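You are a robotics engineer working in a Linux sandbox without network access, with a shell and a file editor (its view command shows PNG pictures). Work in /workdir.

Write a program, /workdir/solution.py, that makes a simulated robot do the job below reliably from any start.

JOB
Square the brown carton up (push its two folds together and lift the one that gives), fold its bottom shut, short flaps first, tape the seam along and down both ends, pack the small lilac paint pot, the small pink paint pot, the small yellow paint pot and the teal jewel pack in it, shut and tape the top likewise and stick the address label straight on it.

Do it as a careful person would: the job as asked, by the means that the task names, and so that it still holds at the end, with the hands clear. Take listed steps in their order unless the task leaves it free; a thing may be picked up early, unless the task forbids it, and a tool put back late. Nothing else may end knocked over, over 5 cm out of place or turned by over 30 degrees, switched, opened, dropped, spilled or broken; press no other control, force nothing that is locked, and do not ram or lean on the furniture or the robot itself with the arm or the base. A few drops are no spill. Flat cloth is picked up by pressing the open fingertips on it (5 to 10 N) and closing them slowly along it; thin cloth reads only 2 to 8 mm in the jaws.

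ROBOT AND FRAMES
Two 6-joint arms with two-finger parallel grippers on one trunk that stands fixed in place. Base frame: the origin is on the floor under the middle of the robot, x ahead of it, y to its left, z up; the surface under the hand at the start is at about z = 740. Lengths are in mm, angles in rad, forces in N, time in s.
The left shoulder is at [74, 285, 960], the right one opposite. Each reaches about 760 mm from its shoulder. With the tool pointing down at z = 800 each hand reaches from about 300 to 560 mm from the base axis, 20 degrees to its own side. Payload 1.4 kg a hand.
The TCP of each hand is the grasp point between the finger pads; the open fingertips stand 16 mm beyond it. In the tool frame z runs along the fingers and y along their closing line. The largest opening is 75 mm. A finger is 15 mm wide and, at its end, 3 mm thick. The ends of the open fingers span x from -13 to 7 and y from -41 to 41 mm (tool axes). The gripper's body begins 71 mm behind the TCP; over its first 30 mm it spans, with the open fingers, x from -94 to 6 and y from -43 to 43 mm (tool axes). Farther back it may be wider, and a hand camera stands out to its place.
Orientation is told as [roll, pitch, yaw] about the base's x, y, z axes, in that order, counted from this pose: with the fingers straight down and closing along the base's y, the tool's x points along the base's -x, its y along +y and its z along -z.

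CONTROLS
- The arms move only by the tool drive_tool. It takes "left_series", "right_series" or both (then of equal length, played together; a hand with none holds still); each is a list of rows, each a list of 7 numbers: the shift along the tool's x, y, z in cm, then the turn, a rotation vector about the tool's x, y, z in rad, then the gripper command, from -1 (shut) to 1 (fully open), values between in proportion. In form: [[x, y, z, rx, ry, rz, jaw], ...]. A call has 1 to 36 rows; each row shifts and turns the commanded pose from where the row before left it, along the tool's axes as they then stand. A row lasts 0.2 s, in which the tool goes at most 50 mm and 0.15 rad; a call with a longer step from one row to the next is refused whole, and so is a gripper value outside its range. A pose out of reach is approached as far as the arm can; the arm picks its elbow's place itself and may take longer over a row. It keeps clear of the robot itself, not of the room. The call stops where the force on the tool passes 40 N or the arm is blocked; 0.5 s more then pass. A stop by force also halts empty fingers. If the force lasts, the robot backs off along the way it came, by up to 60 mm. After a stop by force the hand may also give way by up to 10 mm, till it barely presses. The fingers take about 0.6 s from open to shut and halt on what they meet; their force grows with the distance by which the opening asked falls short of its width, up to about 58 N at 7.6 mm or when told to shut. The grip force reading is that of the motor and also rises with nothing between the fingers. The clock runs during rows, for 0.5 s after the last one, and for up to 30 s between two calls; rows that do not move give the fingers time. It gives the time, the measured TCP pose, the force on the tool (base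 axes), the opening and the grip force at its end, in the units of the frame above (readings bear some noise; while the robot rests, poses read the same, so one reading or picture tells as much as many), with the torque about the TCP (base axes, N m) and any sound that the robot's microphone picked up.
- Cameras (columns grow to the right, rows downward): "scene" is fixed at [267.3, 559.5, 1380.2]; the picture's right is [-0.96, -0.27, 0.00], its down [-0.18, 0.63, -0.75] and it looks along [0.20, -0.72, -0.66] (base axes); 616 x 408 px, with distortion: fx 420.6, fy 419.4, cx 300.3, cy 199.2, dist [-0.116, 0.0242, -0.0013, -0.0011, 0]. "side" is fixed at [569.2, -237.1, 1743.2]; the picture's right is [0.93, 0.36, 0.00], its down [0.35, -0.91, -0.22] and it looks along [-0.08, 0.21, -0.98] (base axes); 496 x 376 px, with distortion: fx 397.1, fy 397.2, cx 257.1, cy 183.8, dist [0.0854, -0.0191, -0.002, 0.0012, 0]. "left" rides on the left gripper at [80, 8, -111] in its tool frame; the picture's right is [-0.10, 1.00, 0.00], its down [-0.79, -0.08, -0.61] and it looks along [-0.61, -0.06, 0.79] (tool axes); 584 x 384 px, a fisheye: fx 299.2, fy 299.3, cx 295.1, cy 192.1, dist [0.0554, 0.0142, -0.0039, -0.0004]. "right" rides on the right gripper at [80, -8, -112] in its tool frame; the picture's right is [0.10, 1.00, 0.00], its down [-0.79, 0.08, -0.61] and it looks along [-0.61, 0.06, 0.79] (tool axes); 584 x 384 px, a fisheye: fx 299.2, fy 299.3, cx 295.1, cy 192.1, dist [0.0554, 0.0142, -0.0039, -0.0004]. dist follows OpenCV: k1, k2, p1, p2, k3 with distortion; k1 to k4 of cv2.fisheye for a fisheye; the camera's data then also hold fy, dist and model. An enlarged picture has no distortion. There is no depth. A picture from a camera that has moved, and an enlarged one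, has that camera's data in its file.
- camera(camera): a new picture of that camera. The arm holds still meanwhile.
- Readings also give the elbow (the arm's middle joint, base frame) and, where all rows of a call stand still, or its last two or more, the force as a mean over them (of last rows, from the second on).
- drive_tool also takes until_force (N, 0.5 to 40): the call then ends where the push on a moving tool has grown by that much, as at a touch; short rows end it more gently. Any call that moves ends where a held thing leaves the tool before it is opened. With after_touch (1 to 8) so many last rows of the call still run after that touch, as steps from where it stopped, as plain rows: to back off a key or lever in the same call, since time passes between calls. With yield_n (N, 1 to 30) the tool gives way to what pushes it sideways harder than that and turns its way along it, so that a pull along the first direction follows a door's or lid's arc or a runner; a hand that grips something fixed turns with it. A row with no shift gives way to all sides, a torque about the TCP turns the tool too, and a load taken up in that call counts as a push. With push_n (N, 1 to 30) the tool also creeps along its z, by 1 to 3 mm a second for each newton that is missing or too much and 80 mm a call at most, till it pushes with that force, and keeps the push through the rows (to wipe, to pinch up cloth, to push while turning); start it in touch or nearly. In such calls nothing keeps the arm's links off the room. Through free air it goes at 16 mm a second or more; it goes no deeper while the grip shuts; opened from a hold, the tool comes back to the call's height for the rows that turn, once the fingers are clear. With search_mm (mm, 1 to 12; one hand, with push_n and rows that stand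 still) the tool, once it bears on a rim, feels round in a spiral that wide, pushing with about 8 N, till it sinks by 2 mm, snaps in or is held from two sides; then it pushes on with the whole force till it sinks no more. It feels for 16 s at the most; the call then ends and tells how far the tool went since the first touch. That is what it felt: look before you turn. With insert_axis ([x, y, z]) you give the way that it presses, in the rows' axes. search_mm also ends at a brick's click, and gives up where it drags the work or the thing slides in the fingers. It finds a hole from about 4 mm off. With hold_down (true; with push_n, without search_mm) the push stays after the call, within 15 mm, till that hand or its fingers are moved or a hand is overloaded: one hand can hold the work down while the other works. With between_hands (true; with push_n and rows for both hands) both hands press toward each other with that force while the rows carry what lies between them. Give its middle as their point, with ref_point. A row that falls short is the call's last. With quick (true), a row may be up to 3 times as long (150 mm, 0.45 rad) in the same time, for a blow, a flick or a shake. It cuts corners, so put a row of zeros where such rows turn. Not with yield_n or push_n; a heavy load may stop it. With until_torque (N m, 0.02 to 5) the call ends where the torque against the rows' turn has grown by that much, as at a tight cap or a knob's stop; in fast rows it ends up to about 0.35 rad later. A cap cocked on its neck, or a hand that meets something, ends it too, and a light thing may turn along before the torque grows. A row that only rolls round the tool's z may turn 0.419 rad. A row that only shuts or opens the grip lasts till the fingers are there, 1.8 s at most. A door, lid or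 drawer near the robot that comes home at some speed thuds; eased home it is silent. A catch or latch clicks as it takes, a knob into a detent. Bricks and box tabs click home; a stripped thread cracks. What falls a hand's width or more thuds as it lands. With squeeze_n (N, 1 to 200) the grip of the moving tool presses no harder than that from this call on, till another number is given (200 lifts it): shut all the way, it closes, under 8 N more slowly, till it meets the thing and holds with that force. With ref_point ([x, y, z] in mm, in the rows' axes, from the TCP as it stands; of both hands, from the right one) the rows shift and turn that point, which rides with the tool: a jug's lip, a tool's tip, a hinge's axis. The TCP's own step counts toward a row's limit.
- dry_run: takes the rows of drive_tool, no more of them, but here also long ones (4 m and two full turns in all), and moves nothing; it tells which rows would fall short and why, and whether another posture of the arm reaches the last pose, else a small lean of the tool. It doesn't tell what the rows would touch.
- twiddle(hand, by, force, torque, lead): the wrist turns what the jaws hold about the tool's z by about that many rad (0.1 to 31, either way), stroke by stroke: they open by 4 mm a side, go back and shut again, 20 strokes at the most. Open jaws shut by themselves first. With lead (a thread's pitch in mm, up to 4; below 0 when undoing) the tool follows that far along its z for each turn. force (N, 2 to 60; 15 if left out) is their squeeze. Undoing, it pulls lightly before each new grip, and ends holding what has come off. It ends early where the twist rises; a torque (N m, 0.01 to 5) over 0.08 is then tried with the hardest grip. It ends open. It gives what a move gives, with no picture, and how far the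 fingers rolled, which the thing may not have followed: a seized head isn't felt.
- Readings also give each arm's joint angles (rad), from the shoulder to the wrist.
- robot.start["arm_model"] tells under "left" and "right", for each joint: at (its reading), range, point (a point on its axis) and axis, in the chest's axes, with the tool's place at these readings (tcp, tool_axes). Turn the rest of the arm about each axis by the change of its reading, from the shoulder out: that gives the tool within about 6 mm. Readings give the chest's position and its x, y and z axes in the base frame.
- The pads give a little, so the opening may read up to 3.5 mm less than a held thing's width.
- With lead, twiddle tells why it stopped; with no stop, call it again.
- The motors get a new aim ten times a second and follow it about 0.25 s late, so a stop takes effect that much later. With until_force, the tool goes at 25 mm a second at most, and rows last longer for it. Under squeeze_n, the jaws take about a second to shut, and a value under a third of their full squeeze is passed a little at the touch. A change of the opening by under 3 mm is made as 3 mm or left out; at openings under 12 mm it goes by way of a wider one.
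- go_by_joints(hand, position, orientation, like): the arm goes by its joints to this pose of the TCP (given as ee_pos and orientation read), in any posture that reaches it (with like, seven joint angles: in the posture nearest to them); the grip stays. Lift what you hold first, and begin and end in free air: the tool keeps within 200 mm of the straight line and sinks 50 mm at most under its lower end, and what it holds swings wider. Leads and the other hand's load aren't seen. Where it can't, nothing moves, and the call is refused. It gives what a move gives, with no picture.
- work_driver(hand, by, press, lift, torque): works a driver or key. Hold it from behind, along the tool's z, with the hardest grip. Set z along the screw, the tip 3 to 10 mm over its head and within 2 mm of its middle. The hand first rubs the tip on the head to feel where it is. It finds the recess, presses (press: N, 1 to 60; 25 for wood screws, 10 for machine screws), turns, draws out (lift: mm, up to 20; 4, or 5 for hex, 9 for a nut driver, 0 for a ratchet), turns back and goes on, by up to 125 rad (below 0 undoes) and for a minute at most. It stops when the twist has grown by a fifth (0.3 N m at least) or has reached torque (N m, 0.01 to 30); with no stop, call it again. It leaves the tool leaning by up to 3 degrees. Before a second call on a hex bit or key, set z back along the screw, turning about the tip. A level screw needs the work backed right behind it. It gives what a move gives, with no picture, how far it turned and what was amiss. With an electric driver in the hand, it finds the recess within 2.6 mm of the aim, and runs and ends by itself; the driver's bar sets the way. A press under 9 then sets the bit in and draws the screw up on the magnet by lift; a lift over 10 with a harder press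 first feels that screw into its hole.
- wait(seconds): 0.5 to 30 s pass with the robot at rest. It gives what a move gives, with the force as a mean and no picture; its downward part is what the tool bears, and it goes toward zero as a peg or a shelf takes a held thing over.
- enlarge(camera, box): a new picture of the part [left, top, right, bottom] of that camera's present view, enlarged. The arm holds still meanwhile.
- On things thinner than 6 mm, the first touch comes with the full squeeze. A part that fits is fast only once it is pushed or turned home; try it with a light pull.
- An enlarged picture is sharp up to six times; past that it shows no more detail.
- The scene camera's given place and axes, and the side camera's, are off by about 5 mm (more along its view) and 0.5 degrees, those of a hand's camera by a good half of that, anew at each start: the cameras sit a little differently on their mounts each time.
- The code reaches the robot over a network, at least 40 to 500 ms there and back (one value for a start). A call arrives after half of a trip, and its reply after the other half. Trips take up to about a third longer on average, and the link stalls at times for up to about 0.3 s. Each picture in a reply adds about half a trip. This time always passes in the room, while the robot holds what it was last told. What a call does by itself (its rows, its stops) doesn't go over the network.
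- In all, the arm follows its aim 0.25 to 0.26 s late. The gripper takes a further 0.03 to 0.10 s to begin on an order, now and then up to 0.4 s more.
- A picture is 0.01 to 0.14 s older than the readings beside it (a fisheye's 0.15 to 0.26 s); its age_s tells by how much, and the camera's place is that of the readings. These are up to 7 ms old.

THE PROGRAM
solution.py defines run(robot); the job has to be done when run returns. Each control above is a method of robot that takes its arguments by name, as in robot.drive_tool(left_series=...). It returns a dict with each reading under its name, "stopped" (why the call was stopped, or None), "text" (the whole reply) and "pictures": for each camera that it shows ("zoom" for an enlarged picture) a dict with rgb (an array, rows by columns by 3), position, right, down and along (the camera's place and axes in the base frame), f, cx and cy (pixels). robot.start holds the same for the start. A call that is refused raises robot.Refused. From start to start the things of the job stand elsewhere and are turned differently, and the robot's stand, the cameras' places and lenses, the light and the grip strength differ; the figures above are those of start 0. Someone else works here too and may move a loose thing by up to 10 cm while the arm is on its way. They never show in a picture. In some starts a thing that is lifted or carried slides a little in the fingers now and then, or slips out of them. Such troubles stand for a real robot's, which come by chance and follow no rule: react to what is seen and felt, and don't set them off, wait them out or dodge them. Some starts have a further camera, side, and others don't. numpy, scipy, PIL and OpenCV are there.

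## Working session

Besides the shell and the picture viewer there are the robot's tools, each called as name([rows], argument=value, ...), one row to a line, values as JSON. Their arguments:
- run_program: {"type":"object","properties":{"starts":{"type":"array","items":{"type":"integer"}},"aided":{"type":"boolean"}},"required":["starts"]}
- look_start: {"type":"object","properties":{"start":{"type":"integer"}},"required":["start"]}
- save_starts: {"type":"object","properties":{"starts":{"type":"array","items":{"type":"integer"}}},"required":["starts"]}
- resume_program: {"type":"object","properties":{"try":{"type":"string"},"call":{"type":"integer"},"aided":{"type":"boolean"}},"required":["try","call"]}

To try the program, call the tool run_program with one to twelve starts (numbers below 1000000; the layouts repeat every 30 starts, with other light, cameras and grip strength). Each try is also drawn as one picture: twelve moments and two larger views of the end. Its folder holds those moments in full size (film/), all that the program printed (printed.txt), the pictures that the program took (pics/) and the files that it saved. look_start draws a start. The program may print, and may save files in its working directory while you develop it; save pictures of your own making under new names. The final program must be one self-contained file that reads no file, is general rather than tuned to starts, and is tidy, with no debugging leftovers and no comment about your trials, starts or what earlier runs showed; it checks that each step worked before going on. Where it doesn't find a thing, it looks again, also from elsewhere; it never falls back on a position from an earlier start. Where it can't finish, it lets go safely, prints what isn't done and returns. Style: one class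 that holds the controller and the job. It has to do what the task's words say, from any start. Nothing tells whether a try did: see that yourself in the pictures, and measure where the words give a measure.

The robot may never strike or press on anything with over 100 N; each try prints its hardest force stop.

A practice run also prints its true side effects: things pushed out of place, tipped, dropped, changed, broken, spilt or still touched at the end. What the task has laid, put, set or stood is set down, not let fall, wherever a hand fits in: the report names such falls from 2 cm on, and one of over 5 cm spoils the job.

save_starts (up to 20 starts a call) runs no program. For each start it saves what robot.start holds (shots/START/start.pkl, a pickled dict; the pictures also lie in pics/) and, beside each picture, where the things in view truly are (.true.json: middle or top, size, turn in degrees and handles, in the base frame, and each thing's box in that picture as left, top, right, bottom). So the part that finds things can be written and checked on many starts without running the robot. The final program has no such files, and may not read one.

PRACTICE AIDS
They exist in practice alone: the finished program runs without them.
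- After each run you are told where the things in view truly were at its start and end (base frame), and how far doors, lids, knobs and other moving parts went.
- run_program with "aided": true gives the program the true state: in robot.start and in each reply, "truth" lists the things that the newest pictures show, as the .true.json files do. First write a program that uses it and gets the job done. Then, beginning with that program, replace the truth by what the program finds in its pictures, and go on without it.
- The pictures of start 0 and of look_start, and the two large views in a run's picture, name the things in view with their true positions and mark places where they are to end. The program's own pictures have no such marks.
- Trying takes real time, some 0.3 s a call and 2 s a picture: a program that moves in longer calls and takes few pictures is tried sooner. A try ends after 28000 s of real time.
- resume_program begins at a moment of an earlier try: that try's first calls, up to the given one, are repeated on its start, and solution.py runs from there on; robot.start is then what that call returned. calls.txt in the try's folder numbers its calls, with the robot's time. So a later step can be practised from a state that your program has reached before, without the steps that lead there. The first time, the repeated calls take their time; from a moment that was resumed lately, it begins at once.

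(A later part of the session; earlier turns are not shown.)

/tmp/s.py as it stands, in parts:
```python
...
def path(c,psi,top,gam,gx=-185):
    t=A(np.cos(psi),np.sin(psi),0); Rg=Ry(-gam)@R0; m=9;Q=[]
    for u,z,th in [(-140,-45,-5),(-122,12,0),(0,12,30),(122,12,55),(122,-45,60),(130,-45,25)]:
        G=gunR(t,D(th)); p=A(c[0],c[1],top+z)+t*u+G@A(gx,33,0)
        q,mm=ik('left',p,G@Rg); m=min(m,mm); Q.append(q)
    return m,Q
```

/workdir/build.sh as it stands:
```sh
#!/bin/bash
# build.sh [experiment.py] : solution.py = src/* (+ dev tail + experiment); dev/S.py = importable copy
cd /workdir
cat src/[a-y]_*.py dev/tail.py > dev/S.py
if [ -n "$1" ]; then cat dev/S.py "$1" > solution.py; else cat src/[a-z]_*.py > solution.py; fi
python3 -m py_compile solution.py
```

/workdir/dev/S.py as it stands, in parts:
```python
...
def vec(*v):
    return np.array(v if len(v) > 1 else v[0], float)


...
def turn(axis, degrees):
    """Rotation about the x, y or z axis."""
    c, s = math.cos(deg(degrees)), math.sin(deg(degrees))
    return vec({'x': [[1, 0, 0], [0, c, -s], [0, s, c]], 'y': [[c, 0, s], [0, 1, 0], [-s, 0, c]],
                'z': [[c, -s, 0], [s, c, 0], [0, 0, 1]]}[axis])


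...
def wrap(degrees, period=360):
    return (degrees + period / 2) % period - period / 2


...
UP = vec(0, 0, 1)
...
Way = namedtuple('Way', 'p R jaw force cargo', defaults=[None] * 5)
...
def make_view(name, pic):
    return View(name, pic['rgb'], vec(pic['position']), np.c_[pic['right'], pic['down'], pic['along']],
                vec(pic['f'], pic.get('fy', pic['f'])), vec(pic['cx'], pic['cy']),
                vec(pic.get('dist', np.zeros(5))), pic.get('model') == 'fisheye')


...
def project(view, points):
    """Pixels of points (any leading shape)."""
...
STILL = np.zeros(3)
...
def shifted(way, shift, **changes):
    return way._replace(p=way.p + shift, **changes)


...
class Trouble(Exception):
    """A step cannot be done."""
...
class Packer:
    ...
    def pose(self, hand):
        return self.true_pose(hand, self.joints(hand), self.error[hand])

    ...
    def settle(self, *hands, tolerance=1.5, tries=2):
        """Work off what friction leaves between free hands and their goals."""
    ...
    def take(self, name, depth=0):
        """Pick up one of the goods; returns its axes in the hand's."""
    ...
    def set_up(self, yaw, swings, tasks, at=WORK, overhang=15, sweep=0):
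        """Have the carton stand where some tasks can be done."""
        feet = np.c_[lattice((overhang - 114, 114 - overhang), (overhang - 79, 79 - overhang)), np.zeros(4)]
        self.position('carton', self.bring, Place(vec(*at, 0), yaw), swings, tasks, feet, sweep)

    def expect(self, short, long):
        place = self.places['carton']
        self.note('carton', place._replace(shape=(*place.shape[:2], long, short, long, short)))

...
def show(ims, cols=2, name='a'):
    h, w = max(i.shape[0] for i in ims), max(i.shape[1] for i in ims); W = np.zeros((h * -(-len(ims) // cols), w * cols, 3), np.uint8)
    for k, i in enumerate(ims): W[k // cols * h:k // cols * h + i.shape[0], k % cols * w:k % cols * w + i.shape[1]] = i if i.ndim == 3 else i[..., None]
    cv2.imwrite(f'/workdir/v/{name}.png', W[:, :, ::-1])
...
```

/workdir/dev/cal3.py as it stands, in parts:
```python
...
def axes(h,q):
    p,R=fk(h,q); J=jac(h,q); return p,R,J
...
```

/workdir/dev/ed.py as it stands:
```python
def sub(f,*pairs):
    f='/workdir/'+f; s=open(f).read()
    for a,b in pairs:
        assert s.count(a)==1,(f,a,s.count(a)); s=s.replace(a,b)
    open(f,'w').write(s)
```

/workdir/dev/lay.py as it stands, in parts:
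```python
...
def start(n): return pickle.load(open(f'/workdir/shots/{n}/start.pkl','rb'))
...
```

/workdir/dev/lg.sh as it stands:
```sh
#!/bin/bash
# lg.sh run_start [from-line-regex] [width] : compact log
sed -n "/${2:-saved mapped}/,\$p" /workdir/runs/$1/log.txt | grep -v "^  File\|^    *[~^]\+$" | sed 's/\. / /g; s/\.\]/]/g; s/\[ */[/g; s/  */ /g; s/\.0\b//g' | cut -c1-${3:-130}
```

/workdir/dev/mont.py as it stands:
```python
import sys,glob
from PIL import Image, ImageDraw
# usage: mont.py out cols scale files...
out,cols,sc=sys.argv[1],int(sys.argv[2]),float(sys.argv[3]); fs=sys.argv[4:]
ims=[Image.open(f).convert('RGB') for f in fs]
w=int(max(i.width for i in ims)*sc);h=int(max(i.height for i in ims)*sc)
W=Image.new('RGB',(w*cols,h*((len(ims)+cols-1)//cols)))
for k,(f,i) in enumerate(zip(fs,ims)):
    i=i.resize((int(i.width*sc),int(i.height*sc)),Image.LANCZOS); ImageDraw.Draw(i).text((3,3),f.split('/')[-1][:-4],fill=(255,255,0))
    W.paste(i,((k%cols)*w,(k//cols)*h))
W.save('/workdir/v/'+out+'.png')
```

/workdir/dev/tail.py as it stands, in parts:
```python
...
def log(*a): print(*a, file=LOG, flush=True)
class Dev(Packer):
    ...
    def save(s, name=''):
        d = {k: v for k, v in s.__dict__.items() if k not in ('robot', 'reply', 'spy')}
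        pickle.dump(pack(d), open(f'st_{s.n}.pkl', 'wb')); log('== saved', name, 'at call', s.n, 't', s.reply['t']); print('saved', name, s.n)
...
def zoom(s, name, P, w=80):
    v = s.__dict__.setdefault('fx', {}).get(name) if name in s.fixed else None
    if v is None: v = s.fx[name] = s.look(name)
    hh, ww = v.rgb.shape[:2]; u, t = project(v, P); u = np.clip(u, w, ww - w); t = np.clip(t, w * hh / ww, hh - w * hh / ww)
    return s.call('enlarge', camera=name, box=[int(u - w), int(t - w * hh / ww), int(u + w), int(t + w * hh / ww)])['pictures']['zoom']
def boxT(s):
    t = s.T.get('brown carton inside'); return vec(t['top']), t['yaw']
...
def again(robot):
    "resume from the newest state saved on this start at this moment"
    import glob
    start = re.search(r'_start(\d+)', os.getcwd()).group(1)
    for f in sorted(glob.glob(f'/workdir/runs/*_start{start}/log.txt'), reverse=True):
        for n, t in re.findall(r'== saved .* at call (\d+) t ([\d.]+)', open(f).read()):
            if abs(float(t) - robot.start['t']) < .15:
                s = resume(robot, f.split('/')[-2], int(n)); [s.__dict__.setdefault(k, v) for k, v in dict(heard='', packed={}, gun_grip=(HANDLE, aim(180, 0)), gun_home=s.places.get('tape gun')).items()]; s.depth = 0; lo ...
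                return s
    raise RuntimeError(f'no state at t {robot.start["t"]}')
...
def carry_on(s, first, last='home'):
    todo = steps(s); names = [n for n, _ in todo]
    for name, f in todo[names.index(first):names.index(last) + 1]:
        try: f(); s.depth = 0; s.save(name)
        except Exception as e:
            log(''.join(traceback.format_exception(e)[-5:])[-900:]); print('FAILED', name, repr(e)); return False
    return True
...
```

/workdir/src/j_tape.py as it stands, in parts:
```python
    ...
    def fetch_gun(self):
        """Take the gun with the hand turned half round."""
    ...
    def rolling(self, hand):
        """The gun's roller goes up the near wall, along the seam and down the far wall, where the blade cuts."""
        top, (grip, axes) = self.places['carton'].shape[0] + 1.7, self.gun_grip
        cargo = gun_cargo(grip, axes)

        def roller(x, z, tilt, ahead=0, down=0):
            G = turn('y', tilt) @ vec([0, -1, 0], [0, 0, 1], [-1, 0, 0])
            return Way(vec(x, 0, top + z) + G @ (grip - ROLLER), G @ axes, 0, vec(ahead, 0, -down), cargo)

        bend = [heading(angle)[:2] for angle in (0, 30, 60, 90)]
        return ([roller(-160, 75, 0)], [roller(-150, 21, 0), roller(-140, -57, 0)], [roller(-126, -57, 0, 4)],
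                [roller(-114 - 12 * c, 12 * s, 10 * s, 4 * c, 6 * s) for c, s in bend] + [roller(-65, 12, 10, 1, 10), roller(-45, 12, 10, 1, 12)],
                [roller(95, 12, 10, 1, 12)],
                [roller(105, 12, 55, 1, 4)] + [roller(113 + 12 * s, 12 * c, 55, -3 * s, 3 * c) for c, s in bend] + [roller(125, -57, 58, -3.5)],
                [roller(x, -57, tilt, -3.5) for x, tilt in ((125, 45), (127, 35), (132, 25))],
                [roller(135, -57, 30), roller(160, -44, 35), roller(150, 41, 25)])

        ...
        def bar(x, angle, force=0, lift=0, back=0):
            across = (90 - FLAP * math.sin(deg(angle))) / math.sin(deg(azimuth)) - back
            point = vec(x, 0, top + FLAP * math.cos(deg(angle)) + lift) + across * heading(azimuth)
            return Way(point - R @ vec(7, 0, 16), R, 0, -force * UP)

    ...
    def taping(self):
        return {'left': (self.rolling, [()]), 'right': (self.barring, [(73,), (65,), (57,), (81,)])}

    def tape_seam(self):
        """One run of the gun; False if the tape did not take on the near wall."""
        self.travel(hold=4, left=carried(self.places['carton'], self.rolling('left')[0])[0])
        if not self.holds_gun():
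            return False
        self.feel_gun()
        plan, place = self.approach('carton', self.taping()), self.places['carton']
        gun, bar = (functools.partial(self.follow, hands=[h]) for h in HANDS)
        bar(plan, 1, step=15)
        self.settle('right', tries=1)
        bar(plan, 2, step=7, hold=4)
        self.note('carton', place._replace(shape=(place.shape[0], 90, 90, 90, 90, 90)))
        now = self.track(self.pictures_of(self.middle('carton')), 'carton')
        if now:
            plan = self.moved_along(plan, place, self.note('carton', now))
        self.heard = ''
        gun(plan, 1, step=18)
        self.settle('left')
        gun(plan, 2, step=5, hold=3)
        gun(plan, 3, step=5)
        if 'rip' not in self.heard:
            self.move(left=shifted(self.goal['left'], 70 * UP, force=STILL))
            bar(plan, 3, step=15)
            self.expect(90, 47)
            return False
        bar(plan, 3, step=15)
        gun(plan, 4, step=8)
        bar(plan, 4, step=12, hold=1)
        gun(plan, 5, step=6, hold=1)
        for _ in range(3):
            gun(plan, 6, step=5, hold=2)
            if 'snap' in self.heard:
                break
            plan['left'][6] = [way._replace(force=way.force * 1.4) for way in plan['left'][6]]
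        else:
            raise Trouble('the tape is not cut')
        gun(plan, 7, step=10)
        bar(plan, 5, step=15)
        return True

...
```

View /workdir/v/a.png

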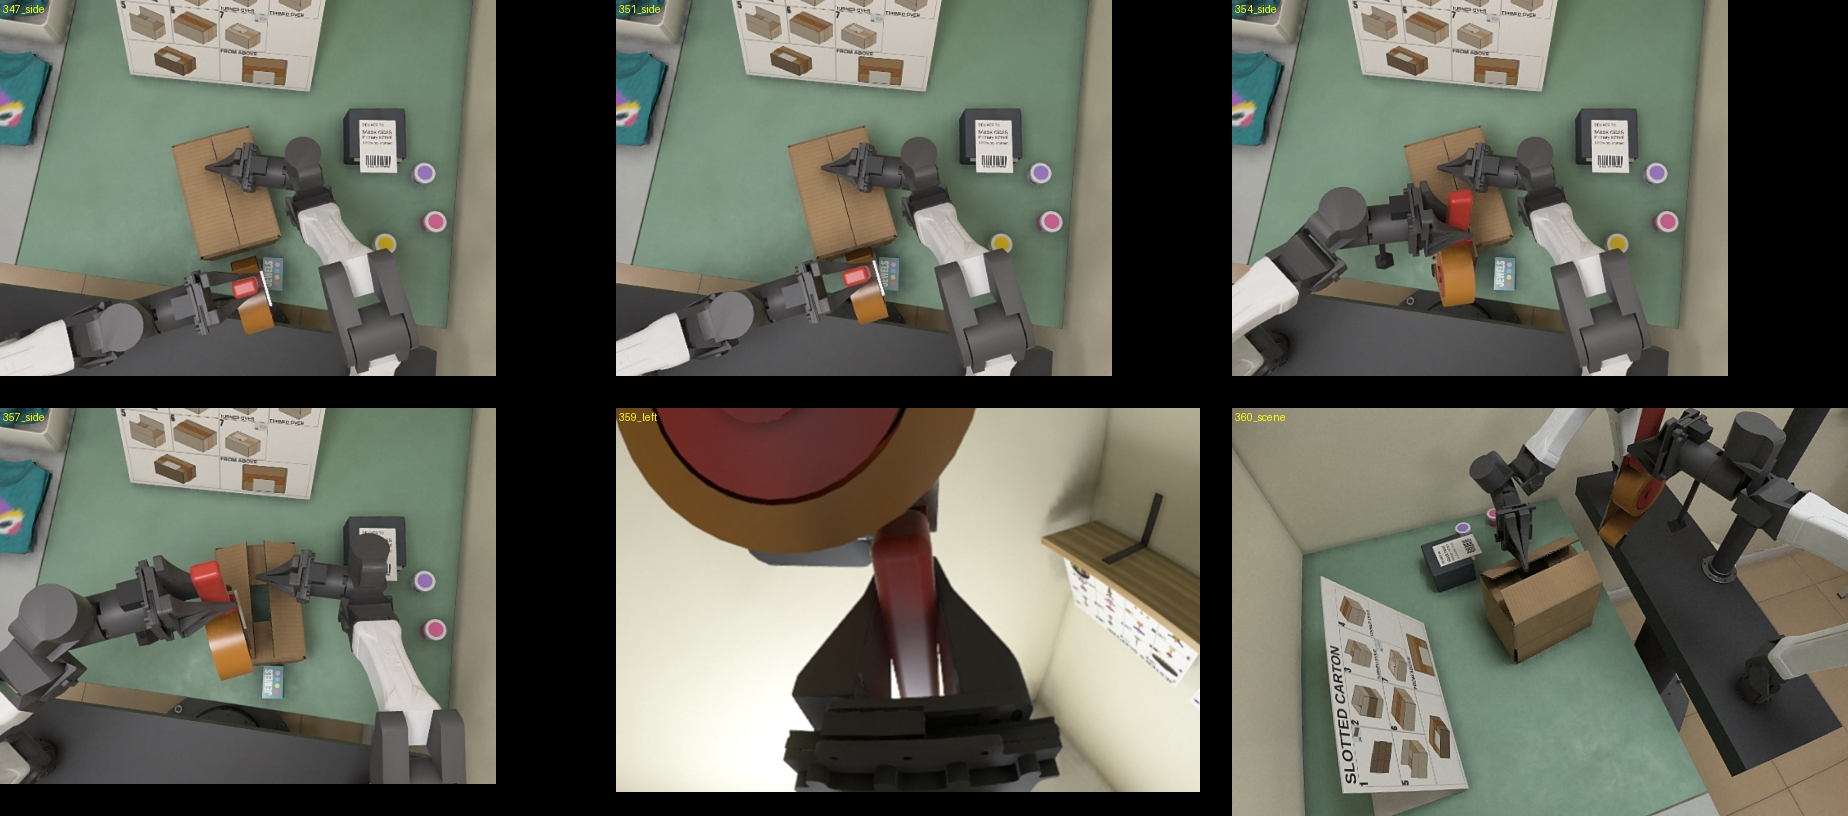

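```bash
cd /workdir; grep -v "^$" runs/052_start24/log.txt | grep -v "in hand\|T: " | cut -c1-150; cat x/tape3.py | head -20; grep -v "^$" runs/053_start24/log.txt | cut -c1-150
```

```text
#202 note: None heard: rip
#202 l at [ 344.9    5.2 1132.7] err [-2.3 -1.4  1. ] rot [-0.5  0.3 -0.7] F [-3. -1. 10.] w 21.8
#203 r at [427.3 -33.2 971.1] err [ 0.4 -1.1 -5.7] rot [-0.3  1.4 -0.7] F [-0.3  0.2 -3.3] w 0.0
#205 note: None heard: rip, rip, rip
#205 l at [ 474.3   73.5 1133.2] err [3.5 1.2 1.4] rot [ 0.7 -2.6  0.6] F [-3.9 -1.1  7.1] w 21.8
#207 r at [333.5   9.4 945.3] err [-8.7 -2.6 -7.1] rot [-1.1  1.7  1.9] F [ 3.3  0.8 -1.8] w 0.0
#208 r at [337.9  13.  928.3] err [-4.4  1.   1. ] rot [ 0.4 -0.2  0.7] F [-1.  -0.5 17.3] w 0.0
== saved at far edge at call 209 t 413.6
#210 note: None heard: rip
#210 l at [ 610.9  148.5 1059.2] err [  6.4   5.1 -12.4] rot [ 3.4 -6.2  1.5] F [-7.5 -0.7 -4.5] w 21.8
#212 l at [ 618.7  147.  1059.6] err [-3.5 -5.8  0. ] rot [ 1.3 -2.1 -0.8] F [-3.4  0.3 -4.5] w 21.8
#214 note: None heard: rip
#214 l at [ 626.3  154.2 1003.8] err [-2.2 -2.   8.8] rot [-0.  -1.5 -0.8] F [ 3.7  0.6 -0.4] w 21.8
== saved down the end at call 215 t 424.6
#216 l at [ 599.5  141.2 1021.9] err [ 0.9  0.9 -3.4] rot [-0.2  0.1 -0.5] F [10.8  3.3 -4.1] w 21.8
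#218 note: None heard: snap
#218 l at [ 574.6  130.  1043. ] err [ 0.6  2.8 -0.2] rot [-0.3  0.3 -0.1] F [ 9.7  3.8 -3.3] w 21.8
#220 l at [ 549.9  117.3 1063.2] err [0.8 3.4 7.8] rot [-0.6 -0.4 -0.1] F [ 8.9  3.2 -1.7] w 21.8
== saved leaned at call 221 t 432.1
exec(open('/workdir/x/gunlib.py').read())
GRIP=vec(-198,33,-7)
def run(robot):
    s=resume(robot,'052_start24',221); s.verbose=True; c,psi=s.c,s.psi; t=heading(psi); Z=np.zeros(3)
    P=lambda a,z: c+t*a+UP*z
    s.move(left=[roller(P(135,862),psi,30),roller(P(160,875),psi,35),roller(P(150,960),psi,25)],step=10)
    s.swing_to(left=roller(vec(400,300,900),60,10))
    g=s.goal['right']; s.move(right=[Way(force=Z),Way(g.p+20*UP),Way(g.p+60*UP-g.R[:,2]*120)],step=15); zoom(s,'scene',P(40,900),90); s.bl(); zoom(s,'side',P(0,900),60); s.save('taped')
    for w in (peek(s,'right',P(-112,900),200,65,25),):
        log(w.p,marg('right',[w])); s.swing_to(right=[up(s.goal['right'],60),w],hold=5); s.look('right')
    zoom(s,'scene',vec(700,200,870),130)
#222 l at [ 565.5  123.2 1149. ] err [ 0.3  0.7 -4.4] rot [ 0.  -0.6 -0.4] F [-1.4  0.6 -7.1] w 21.8
#223 l at [ 405.6  296.  1103.2] err [-1.4 -2.1  2.5] rot [-0.4  0.2 -1.2] F [ 0.7  0.5 -2.1] w 21.8
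#224 r at [ 361.7 -106.3 1004.9] err [11.1  0.7  5. ] rot [-0.1 -1.7 -0.7] F [-3.7  2.2 -0.7] w 0.0
#225 T:  bb=90 fb=90 lb=94 rb=91 ([381.0, 35.0, 911.0], -152.0) 90
== saved taped at call 226 t 442.4
[272.4 -41.5 971.3] 0.6898214680831211
#227 r at [270.3 -42.2 971.8] err [-2.  -0.7  0.5] rot [-0.2  0.3  0.6] F [ 0.  -0.6 -2.9] w 74.9
```

```bash
cd /workdir; python3 - <<'E'
import sys; sys.path.insert(0,'dev')
from ed import sub
sub('src/j_tape.py',
("""        return ([roller(-160, 75, 0)], [roller(-150, 21, 0), roller(-140, -57, 0)], [roller(-126, -57, 0, 4)],
                [roller(-114 - 12 * c, 12 * s, 10 * s, 4 * c, 6 * s) for c, s in bend] + [roller(-65, 12, 10, 1, 10), roller(-45, 12, 10, 1, 12)],
                [roller(95, 12, 10, 1, 12)],
""","""        return ([roller(-160, 75, 0)], [roller(-150, 21, 0), roller(-140, -57, 0)], [roller(-126, -57, 0, 4)],
                [roller(-126, -30, 0, 4, -1.5)],
                [roller(-114 - 12 * c, 13 * s, 8 * s, 2.5 + 1.5 * c, -2) for c, s in bend],
                [roller(-100, 12, 10, 1.5, 3), roller(-65, 12, 10, 1, 10), roller(-45, 12, 10, 1, 12)],
                [roller(95, 12, 10, 1, 12)],
"""),
("""    def tape_seam(self):
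        \"\"\"One run of the gun; False if the tape did not take on the near wall.\"\"\"
""","""    def roller_lag(self):
        \"\"\"By how much the roller falls short of its goal, in the carton's axes.\"\"\"
        (p, R), goal = self.pose('left'), self.goal['left']
        return (goal.p - p + (goal.R - R) @ self.contact['left']) @ turn('z', self.places['carton'].yaw)

    def start_tape(self, legs):
        \"\"\"Press the tape's end on the near wall and roll it up over the edge; False if it does not take.\"\"\"
        for press in (1, 1.5, 2):
            self.move(left=legs[1][press > 1:], step=18)
            self.settle('left')
            self.heard = ''
            for way, hold in zip(legs[2] + legs[3], (4, 1)):
                self.move(left=way._replace(force=way.force * (press, press, 1)), step=5, hold=hold)
            if 'rip' in self.heard:
                break
            self.move(left=shifted(legs[1][1], 27 * UP))
        else:
            return False
        self.move(left=legs[4], step=5, hold=2)
        for _ in range(5):
            if self.roller_lag()[2] < 4:
                return True
            self.move(left=Way(force=self.goal['left'].force + UP), hold=2)
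        raise Trouble('the roller does not get over the edge')

    def tape_seam(self):
        \"\"\"One run of the gun; False if the tape did not take on the near wall.\"\"\"
"""),
("""        self.heard = ''
        gun(plan, 1, step=18)
        self.settle('left')
        gun(plan, 2, step=5, hold=3)
        gun(plan, 3, step=5)
        if 'rip' not in self.heard:
            self.move(left=shifted(self.goal['left'], 70 * UP, force=STILL))
            bar(plan, 3, step=15)
            self.expect(90, 47)
            return False
        bar(plan, 3, step=15)
        gun(plan, 4, step=8)
        bar(plan, 4, step=12, hold=1)
        gun(plan, 5, step=6, hold=1)
        for _ in range(3):
            gun(plan, 6, step=5, hold=2)
            if 'snap' in self.heard:
                break
            plan['left'][6] = [way._replace(force=way.force * 1.4) for way in plan['left'][6]]
        else:
            raise Trouble('the tape is not cut')
        gun(plan, 7, step=10)
""","""        if not self.start_tape(plan['left']):
            gun(plan, 0)
            bar(plan, 3, step=15)
            self.expect(90, 47)
            return False
        gun(plan, 5, step=5)
        bar(plan, 3, step=15)
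        gun(plan, 6, step=8)
        bar(plan, 4, step=12, hold=1)
        gun(plan, 7, step=6, hold=1)
        for _ in range(3):
            gun(plan, 8, step=5, hold=2)
            if 'snap' in self.heard:
                break
            plan['left'][8] = [way._replace(force=way.force * 1.4) for way in plan['left'][8]]
        else:
            raise Trouble('the tape is not cut')
        gun(plan, 9, step=10)
"""))
E
cat >> dev/tail.py <<'E'
def rolling_log(s):
    "log the roller in the true carton's frame after each move of the left hand while it tapes"
    def move(left=None, right=None, **k):
        st = Dev.move(s, left, right, **k); f = [x.name for x in traceback.extract_stack()]
        if left is not None and 'tape_seam' in f and 'approach' not in f and 'travel' not in f:
            if getattr(s, 'zooming', 0): zoom(s, s.zooming, s.pose('left')[0] + s.pose('left')[1] @ s.contact['left'], 50)
            p, R = s.pose('left'); c, yaw = boxT(s); G = turn('z', s.places['carton'].yaw + wrap(yaw - s.places['carton'].yaw, 180)); top = s.places['carton'].shape[0] + 1.7
            A = G.T @ R @ s.gun_grip[1].T
            log(f'#{s.n}     roller', (p + R @ s.contact['left'] - vec(c[0], c[1], top)) @ G, 'lag', s.roller_lag(), 'lean %.0f axis' % math.degrees(math.atan2(-A[0, 0], -A[2, 0])), np.degrees(A[[0, 2], 2]), 'F', (vec(s.reply['left_ft_force']) @ G).round())
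        return st
    s.move = move
E
sed -i "s/if k not in ('robot', 'reply', 'spy')/if k not in ('robot', 'reply', 'spy', 'move')/" dev/tail.py
cat > x/e3.py <<'E'
def run(robot):
    s=again(robot); rolling_log(s); s.zooming='scene'
    s.set_up(25, range(-12, 25, 6), [s.taping()]); s.fetch_gun(); s.save('gun')
    carry_on(s,'tape1','tape1')
E
./build.sh x/e3.py
```

```text
(no output)
```

resume_program(try="067_start5", call=266, aided=true)

```text
start 5: the program crashed; ended at 565 s after 0 calls; force stops 0; side effects: none; picture: runs/068_start5/film.png
truly, at the start (base frame, mm): brown carton middle [497.0, 46.0, 742.0], turned -98.0 degrees; small lilac paint pot middle [520.0, -411.0, 759.0], turned -120.0 degrees; brown carton inside top [453.0, 53.0, 818.0], turned -98.0 degrees; small pink paint pot middle [468.0, -244.0, 759.0], turned -13.0 degrees; small yellow paint pot middle [339.0, -269.0, 759.0], turned -89.0 degrees; teal jewel pack middle [257.0, -114.0, 753.0], turned 6.0 degrees; address label middle [554.0, -297.0, 815.0], turned -83.0 degrees; brown carton front bottom flap middle [409.0, 59.0, 742.0], turned to 0.0 degrees (shut 90.0, open 0.0); brown carton left bottom flap middle [418.0, 93.0, 748.0], turned to 0.0 degrees (shut 90.0, open 0.0); brown carton back bottom flap middle [387.0, -89.0, 751.0], turned to 0.0 degrees (shut 90.0, open 0.0); brown carton left wall middle [502.0, 81.0, 748.0], turned to 2.0 degrees (shut 90.0, open 0.0); brown carton back wall middle [475.0, -102.0, 751.0], turned to 178.0 degrees (shut 90.0, open 0.0); label feeder middle [580.0, -294.0, 777.0], turned -83.0 degrees; brown carton back top flap middle [563.0, -115.0, 751.0], turned to 0.0 degrees (shut 90.0, open 0.0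); brown carton left top flap middle [586.0, 69.0, 748.0], turned to 0.0 degrees (shut 90.0, open 0.0); brown carton front top flap middle [585.0, 34.0, 742.0], turned to 0.0 degrees (shut 90.0, open 0.0)
truly, at the end (base frame, mm): brown carton middle [372.0, 78.0, 866.0], turned -156.0 degrees; small lilac paint pot middle [520.0, -411.0, 759.0], turned -120.0 degrees; brown carton inside top [403.0, 8.0, 911.0], turned -156.0 degrees; small pink paint pot middle [417.0, -443.0, 759.0], turned -42.0 degrees; small yellow paint pot middle [354.0, -343.0, 759.0], turned -103.0 degrees; teal jewel pack middle [257.0, -114.0, 753.0], turned 6.0 degrees; address label middle [554.0, -297.0, 815.0], turned -82.0 degrees; brown carton front bottom flap middle [384.0, 51.0, 941.0], turned to 51.3 degrees (shut 90.0, open 0.0); brown carton right bottom flap middle [333.0, -25.0, 911.0], turned to 93.5 degrees (shut 90.0, open 0.0); brown carton back bottom flap middle [417.0, -39.0, 943.0], turned to 48.2 degrees (shut 90.0, open 0.0); brown carton right wall middle [298.0, -39.0, 866.0], turned to 87.5 degrees (shut 90.0, open 0.0); brown carton back wall middle [428.0, -65.0, 866.0], turned to 92.5 degrees (shut 90.0, open 0.0); brown carton left bottom flap middle [467.0, 38.0, 910.0], turned to 94.3 degrees (shut 90.0, open 0.0); brown carton right top flap middle [298.0, -39.0, 782.0], turned to 0.0 degrees (shut 90.0, open 0.0); brown carton front top flap middle [371.0, 79.0, 778.0], turned to -0.4 degrees (shut 90.0, open 0.0); brown carton left wall middle [502.0, 52.0, 866.0], turned to 87.5 degrees (shut 90.0, open 0.0)
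truly, parts that move: brown carton front bottom flap turns from 90 (shut) to 0 (open) degrees: 0 at the start, 0 to 90.4 on the way, 51.3 at the end; brown carton left bottom flap turns from 90 (shut) to 0 (open) degrees: 0 at the start, 0 to 164.6 on the way, 94.3 at the end; brown carton back bottom flap turns from 90 (shut) to 0 (open) degrees: 0 at the start, 0 to 86.4 on the way, 48.2 at the end; brown carton left wall turns from 90 (shut) to 0 (open) degrees: 2 at the start, 2 to 135 on the way, 87.5 at the end; brown carton back wall turns from 90 (shut) to 0 (open) degrees: 178 at the start, 45 to 178 on the way, 92.5 at the end; brown carton back top flap turns from 90 (shut) to 0 (open) degrees: 0 at the start, -1.2 to 9.3 on the way, 1.3 at the end; brown carton left top flap turns from 90 (shut) to 0 (open) degrees: 0 at the start, 0 to 8.6 on the way, 0.7 at the end; brown carton front top flap turns from 90 (shut) to 0 (open) degrees: 0 at the start, -5.6 to 2 on the way, -0.4 at the end
Traceback (most recent call last):
  File "solution.py", line 2263, in run
    s=again(robot); rolling_log(s); s.zooming='scene'
  File "solution.py", line 2231, in again
    raise RuntimeError(f'no state at t {robot.start["t"]}')
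RuntimeError: no state at t 564.5
```

```bash
cd /workdir; sed -n 262,267p runs/067_start5/calls.txt; python3 - <<'E'
import sys; sys.path.insert(0,'dev')
from ed import sub
sub('dev/tail.py',("            if abs(float(t) - robot.start['t']) < .15:","            if -.15 < robot.start['t'] - float(t) < 6:"))
E
./build.sh x/e3.py
```

```text
262 562.0 s drive_tool
263 562.4 s camera
264 563.1 s camera
265 563.8 s camera
266 564.5 s camera
267 567.6 s drive_tool
```

resume_program(try="067_start5", call=266, aided=true)

```text
start 5: the program ran to its end; ended at 725 s after 73 calls; force stops 0; side effects: class carton front bottom is still touched; class gun is still touched; picture: runs/069_start5/film.png
truly, at the start (base frame, mm): brown carton middle [497.0, 46.0, 742.0], turned -98.0 degrees; small lilac paint pot middle [520.0, -411.0, 759.0], turned -120.0 degrees; brown carton inside top [453.0, 53.0, 818.0], turned -98.0 degrees; small pink paint pot middle [468.0, -244.0, 759.0], turned -13.0 degrees; small yellow paint pot middle [339.0, -269.0, 759.0], turned -89.0 degrees; teal jewel pack middle [257.0, -114.0, 753.0], turned 6.0 degrees; address label middle [554.0, -297.0, 815.0], turned -83.0 degrees; brown carton front bottom flap middle [409.0, 59.0, 742.0], turned to 0.0 degrees (shut 90.0, open 0.0); brown carton left bottom flap middle [418.0, 93.0, 748.0], turned to 0.0 degrees (shut 90.0, open 0.0); brown carton back bottom flap middle [387.0, -89.0, 751.0], turned to 0.0 degrees (shut 90.0, open 0.0); brown carton left wall middle [502.0, 81.0, 748.0], turned to 2.0 degrees (shut 90.0, open 0.0); brown carton back wall middle [475.0, -102.0, 751.0], turned to 178.0 degrees (shut 90.0, open 0.0); label feeder middle [580.0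, -294.0, 777.0], turned -83.0 degrees; brown carton back top flap middle [563.0, -115.0, 751.0], turned to 0.0 degrees (shut 90.0, open 0.0); brown carton left top flap middle [586.0, 69.0, 748.0], turned to 0.0 degrees (shut 90.0, open 0.0); brown carton front top flap middle [585.0, 34.0, 742.0], turned to 0.0 degrees (shut 90.0, open 0.0)
truly, at the end (base frame, mm): brown carton middle [368.0, 72.0, 866.0], turned -156.0 degrees; small lilac paint pot middle [520.0, -411.0, 759.0], turned -120.0 degrees; brown carton inside top [399.0, 2.0, 911.0], turned -156.0 degrees; small pink paint pot middle [417.0, -443.0, 759.0], turned -42.0 degrees; small yellow paint pot middle [354.0, -343.0, 759.0], turned -103.0 degrees; teal jewel pack middle [257.0, -114.0, 753.0], turned 6.0 degrees; address label middle [554.0, -297.0, 815.0], turned -82.0 degrees; brown carton right bottom flap middle [331.0, -28.0, 910.0], turned to 94.8 degrees (shut 90.0, open 0.0); brown carton front bottom flap middle [383.0, 37.0, 917.0], turned to 90.7 degrees (shut 90.0, open 0.0); brown carton back bottom flap middle [414.0, -34.0, 917.0], turned to 90.5 degrees (shut 90.0, open 0.0); red tape gun middle [521.0, 64.0, 1066.0], turned -158.0 degrees; brown carton right wall middle [296.0, -44.0, 866.0], turned to 89.6 degrees (shut 90.0, open 0.0); brown carton back wall middle [429.0, -69.0, 866.0], turned to 90.4 degrees (shut 90.0, open 0.0); brown carton left bottom flap middle [466.0, 31.0, 910.0], turned to 95.4 degrees (shut 90.0, open 0.0); brown carton right top flap middle [296.0, -44.0, 782.0], turned to 0.0 degrees (shut 90.0, open 0.0); brown carton left wall middle [501.0, 46.0, 866.0], turned to 89.6 degrees (shut 90.0, open 0.0)
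truly, parts that move: brown carton front bottom flap turns from 90 (shut) to 0 (open) degrees: 0 at the start, 0 to 90.7 on the way, 90.7 at the end; brown carton left bottom flap turns from 90 (shut) to 0 (open) degrees: 0 at the start, 0 to 95.4 on the way, 95.4 at the end; brown carton back bottom flap turns from 90 (shut) to 0 (open) degrees: 0 at the start, 0 to 90.6 on the way, 90.5 at the end; brown carton left wall turns from 90 (shut) to 0 (open) degrees: 2 at the start, 2 to 89.6 on the way, 89.6 at the end; brown carton back wall turns from 90 (shut) to 0 (open) degrees: 178 at the start, 90.4 to 178 on the way, 90.4 at the end; brown carton back top flap turns from 90 (shut) to 0 (open) degrees: 0 at the start, 0 to 2.7 on the way, 2.7 at the end; brown carton left top flap turns from 90 (shut) to 0 (open) degrees: 0 at the start, 0 to 0.7 on the way, 0.7 at the end; brown carton front top flap turns from 90 (shut) to 0 (open) degrees: 0 at the start, -0.4 to 0 on the way, -0.4 at the end
saved gun 299
FAILED tape1 Trouble('the tape is not cut')
```

```bash
cd /workdir; dev/lg.sh 069_start5 "saved gun" 150 | grep -v "leg "; cd runs/069_start5/pics; ls *zoom.png | tr '\n' ' '; python3 ../../../dev/mont.py a 5 .6 $(ls *zoom.png)
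```

```text
== saved gun at call 299 t 623
#299 t623 > tape
#299 t623 >> tape_seam
#303 grip [-198.8 33.6 759.5] turned [0 -2.7 -0.4] centre err [3.7 -0.2 -0.9]
#307 saw carton (401 11 24°) [917 93 48 90 51 86] m0.97 err [-1.6 3.1] 0.3°
#307 T: bb=48 fb=51 lb=94 rb=93 ([403, 8, 911], -156) 90
#316 roller [-138.3 10 -63.7] lag [1.3 -6.8 6.7] lean -0 axis [-0.8 1.9] F [-1 -0 -2]
#320 roller [-122.9 -0.1 -54.7] lag [-0 3.5 -2.3] lean -1 axis [-0.1 -0.7] F [-6 1 -3]
#321 note: None heard: rip
#322 roller [-123.1 -8.9 -19.7] lag [0.3 12.2 -10.3] lean -1 axis [-0.1 -2.4] F [-5 -0 -10]
#324 roller [-73.8 -14.5 37.8] lag [-37 18.4 -24.8] lean 2 axis [-3.6 -5 ] F [-2 4 -8]
#325 note: None heard: rip, rip
#326 roller [-29.4 -0.8 11.1] lag [-12.5 5.2 0.9] lean 7 axis [-0.9 -0.5] F [-3 2 5]
#328 note: None heard: rip, rip, rip
#329 roller [103.2 2.1 12 ] lag [-6 4.1 -0 ] lean 9 axis [-1.5 -0.4] F [-4 2 5]
#331 note: None heard: rip
#333 roller [127.7 3.5 -6.4] lag [-0 1.6 -50.6] lean 61 axis [-2.8 -1.9] F [6 1 6]
#335 roller [125.5 -6.7 -0.3] lag [9.2 14 -56.7] lean 25 axis [0.3 -4.6] F [7 0 9]
#337 roller [126.6 -8.1 -0.5] lag [8.6 14.1 -56.5] lean 25 axis [0.4 -4.8] F [7 1 8]
#339 roller [126.8 -10 0.2] lag [8 15.1 -57.2] lean 25 axis [0.4 -5.2] F [10 -1 8]
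 try: r = f(s, *a, **k)
 if self.tape_seam():
 try: r = f(s, *a, **k)
 raise Trouble('the tape is not cut')
<run_path>.Trouble: the tape is not cut

356_zoom.png 360_zoom.png 362_zoom.png 364_zoom.png 366_zoom.png 369_zoom.png 374_zoom.png 376_zoom.png 378_zoom.png 380_zoom.png 
```

View /workdir/v/a.png

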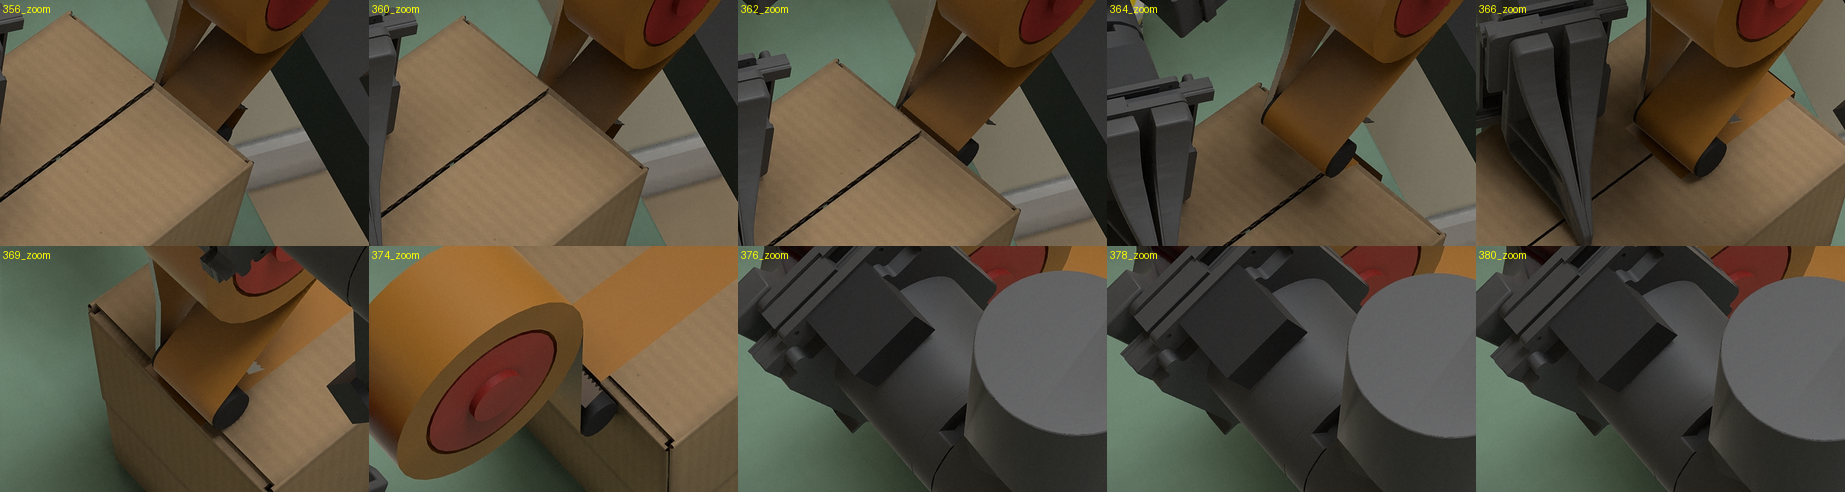

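```bash
cd /workdir/v; cat > ../dev/ov1.py <<'E'
import sys,json; sys.path.insert(0,'/workdir/dev')
from S import *
from PIL import Image
def load(run,n):
    j=json.load(open(f'/workdir/runs/{run}/pics/{n}.json')); j['rgb']=np.array(Image.open(f'/workdir/runs/{run}/pics/{n}.png').convert('RGB')); return make_view('z',j)
if __name__=='__main__':
    ims=[]
    for n,(x,y,z,th) in (('369_zoom',(103.2,2.1,12,9)),('374_zoom',(127.7,3.5,-6.4,61))):
        v=load('069_start5',n); c=vec(399,2,918.7); G=turn('z',24); im=v.rgb.copy()
        def line(P,col): cv2.polylines(im,[project(v,c+vec(P)@G.T).round().astype(np.int32)],False,col,1)
        line([(-112,-77,0),(112,-77,0),(112,77,0),(-112,77,0),(-112,-77,0)],(0,255,255)); line([(112,77,0),(112,77,-100)],(0,255,255))
        A=turn('y',th)@vec([0,-1,0],[0,0,1],[-1,0,0]); o=vec(x,y,z)
        circ=lambda cx,cy,r,zz:[o+A@vec(cx+r*np.cos(a),cy+r*np.sin(a),zz) for a in np.linspace(0,6.3,30)]
        line(circ(0,0,12,27),(0,255,0)); line(circ(-105,60,53,24),(0,255,0)); line([o+A@vec(-11,25,-27),o+A@vec(-11,25,27)],(255,0,255))
        ims.append(im)
    show(ims)
E
python3 ../dev/ov1.py
```

```text
(no output)
```

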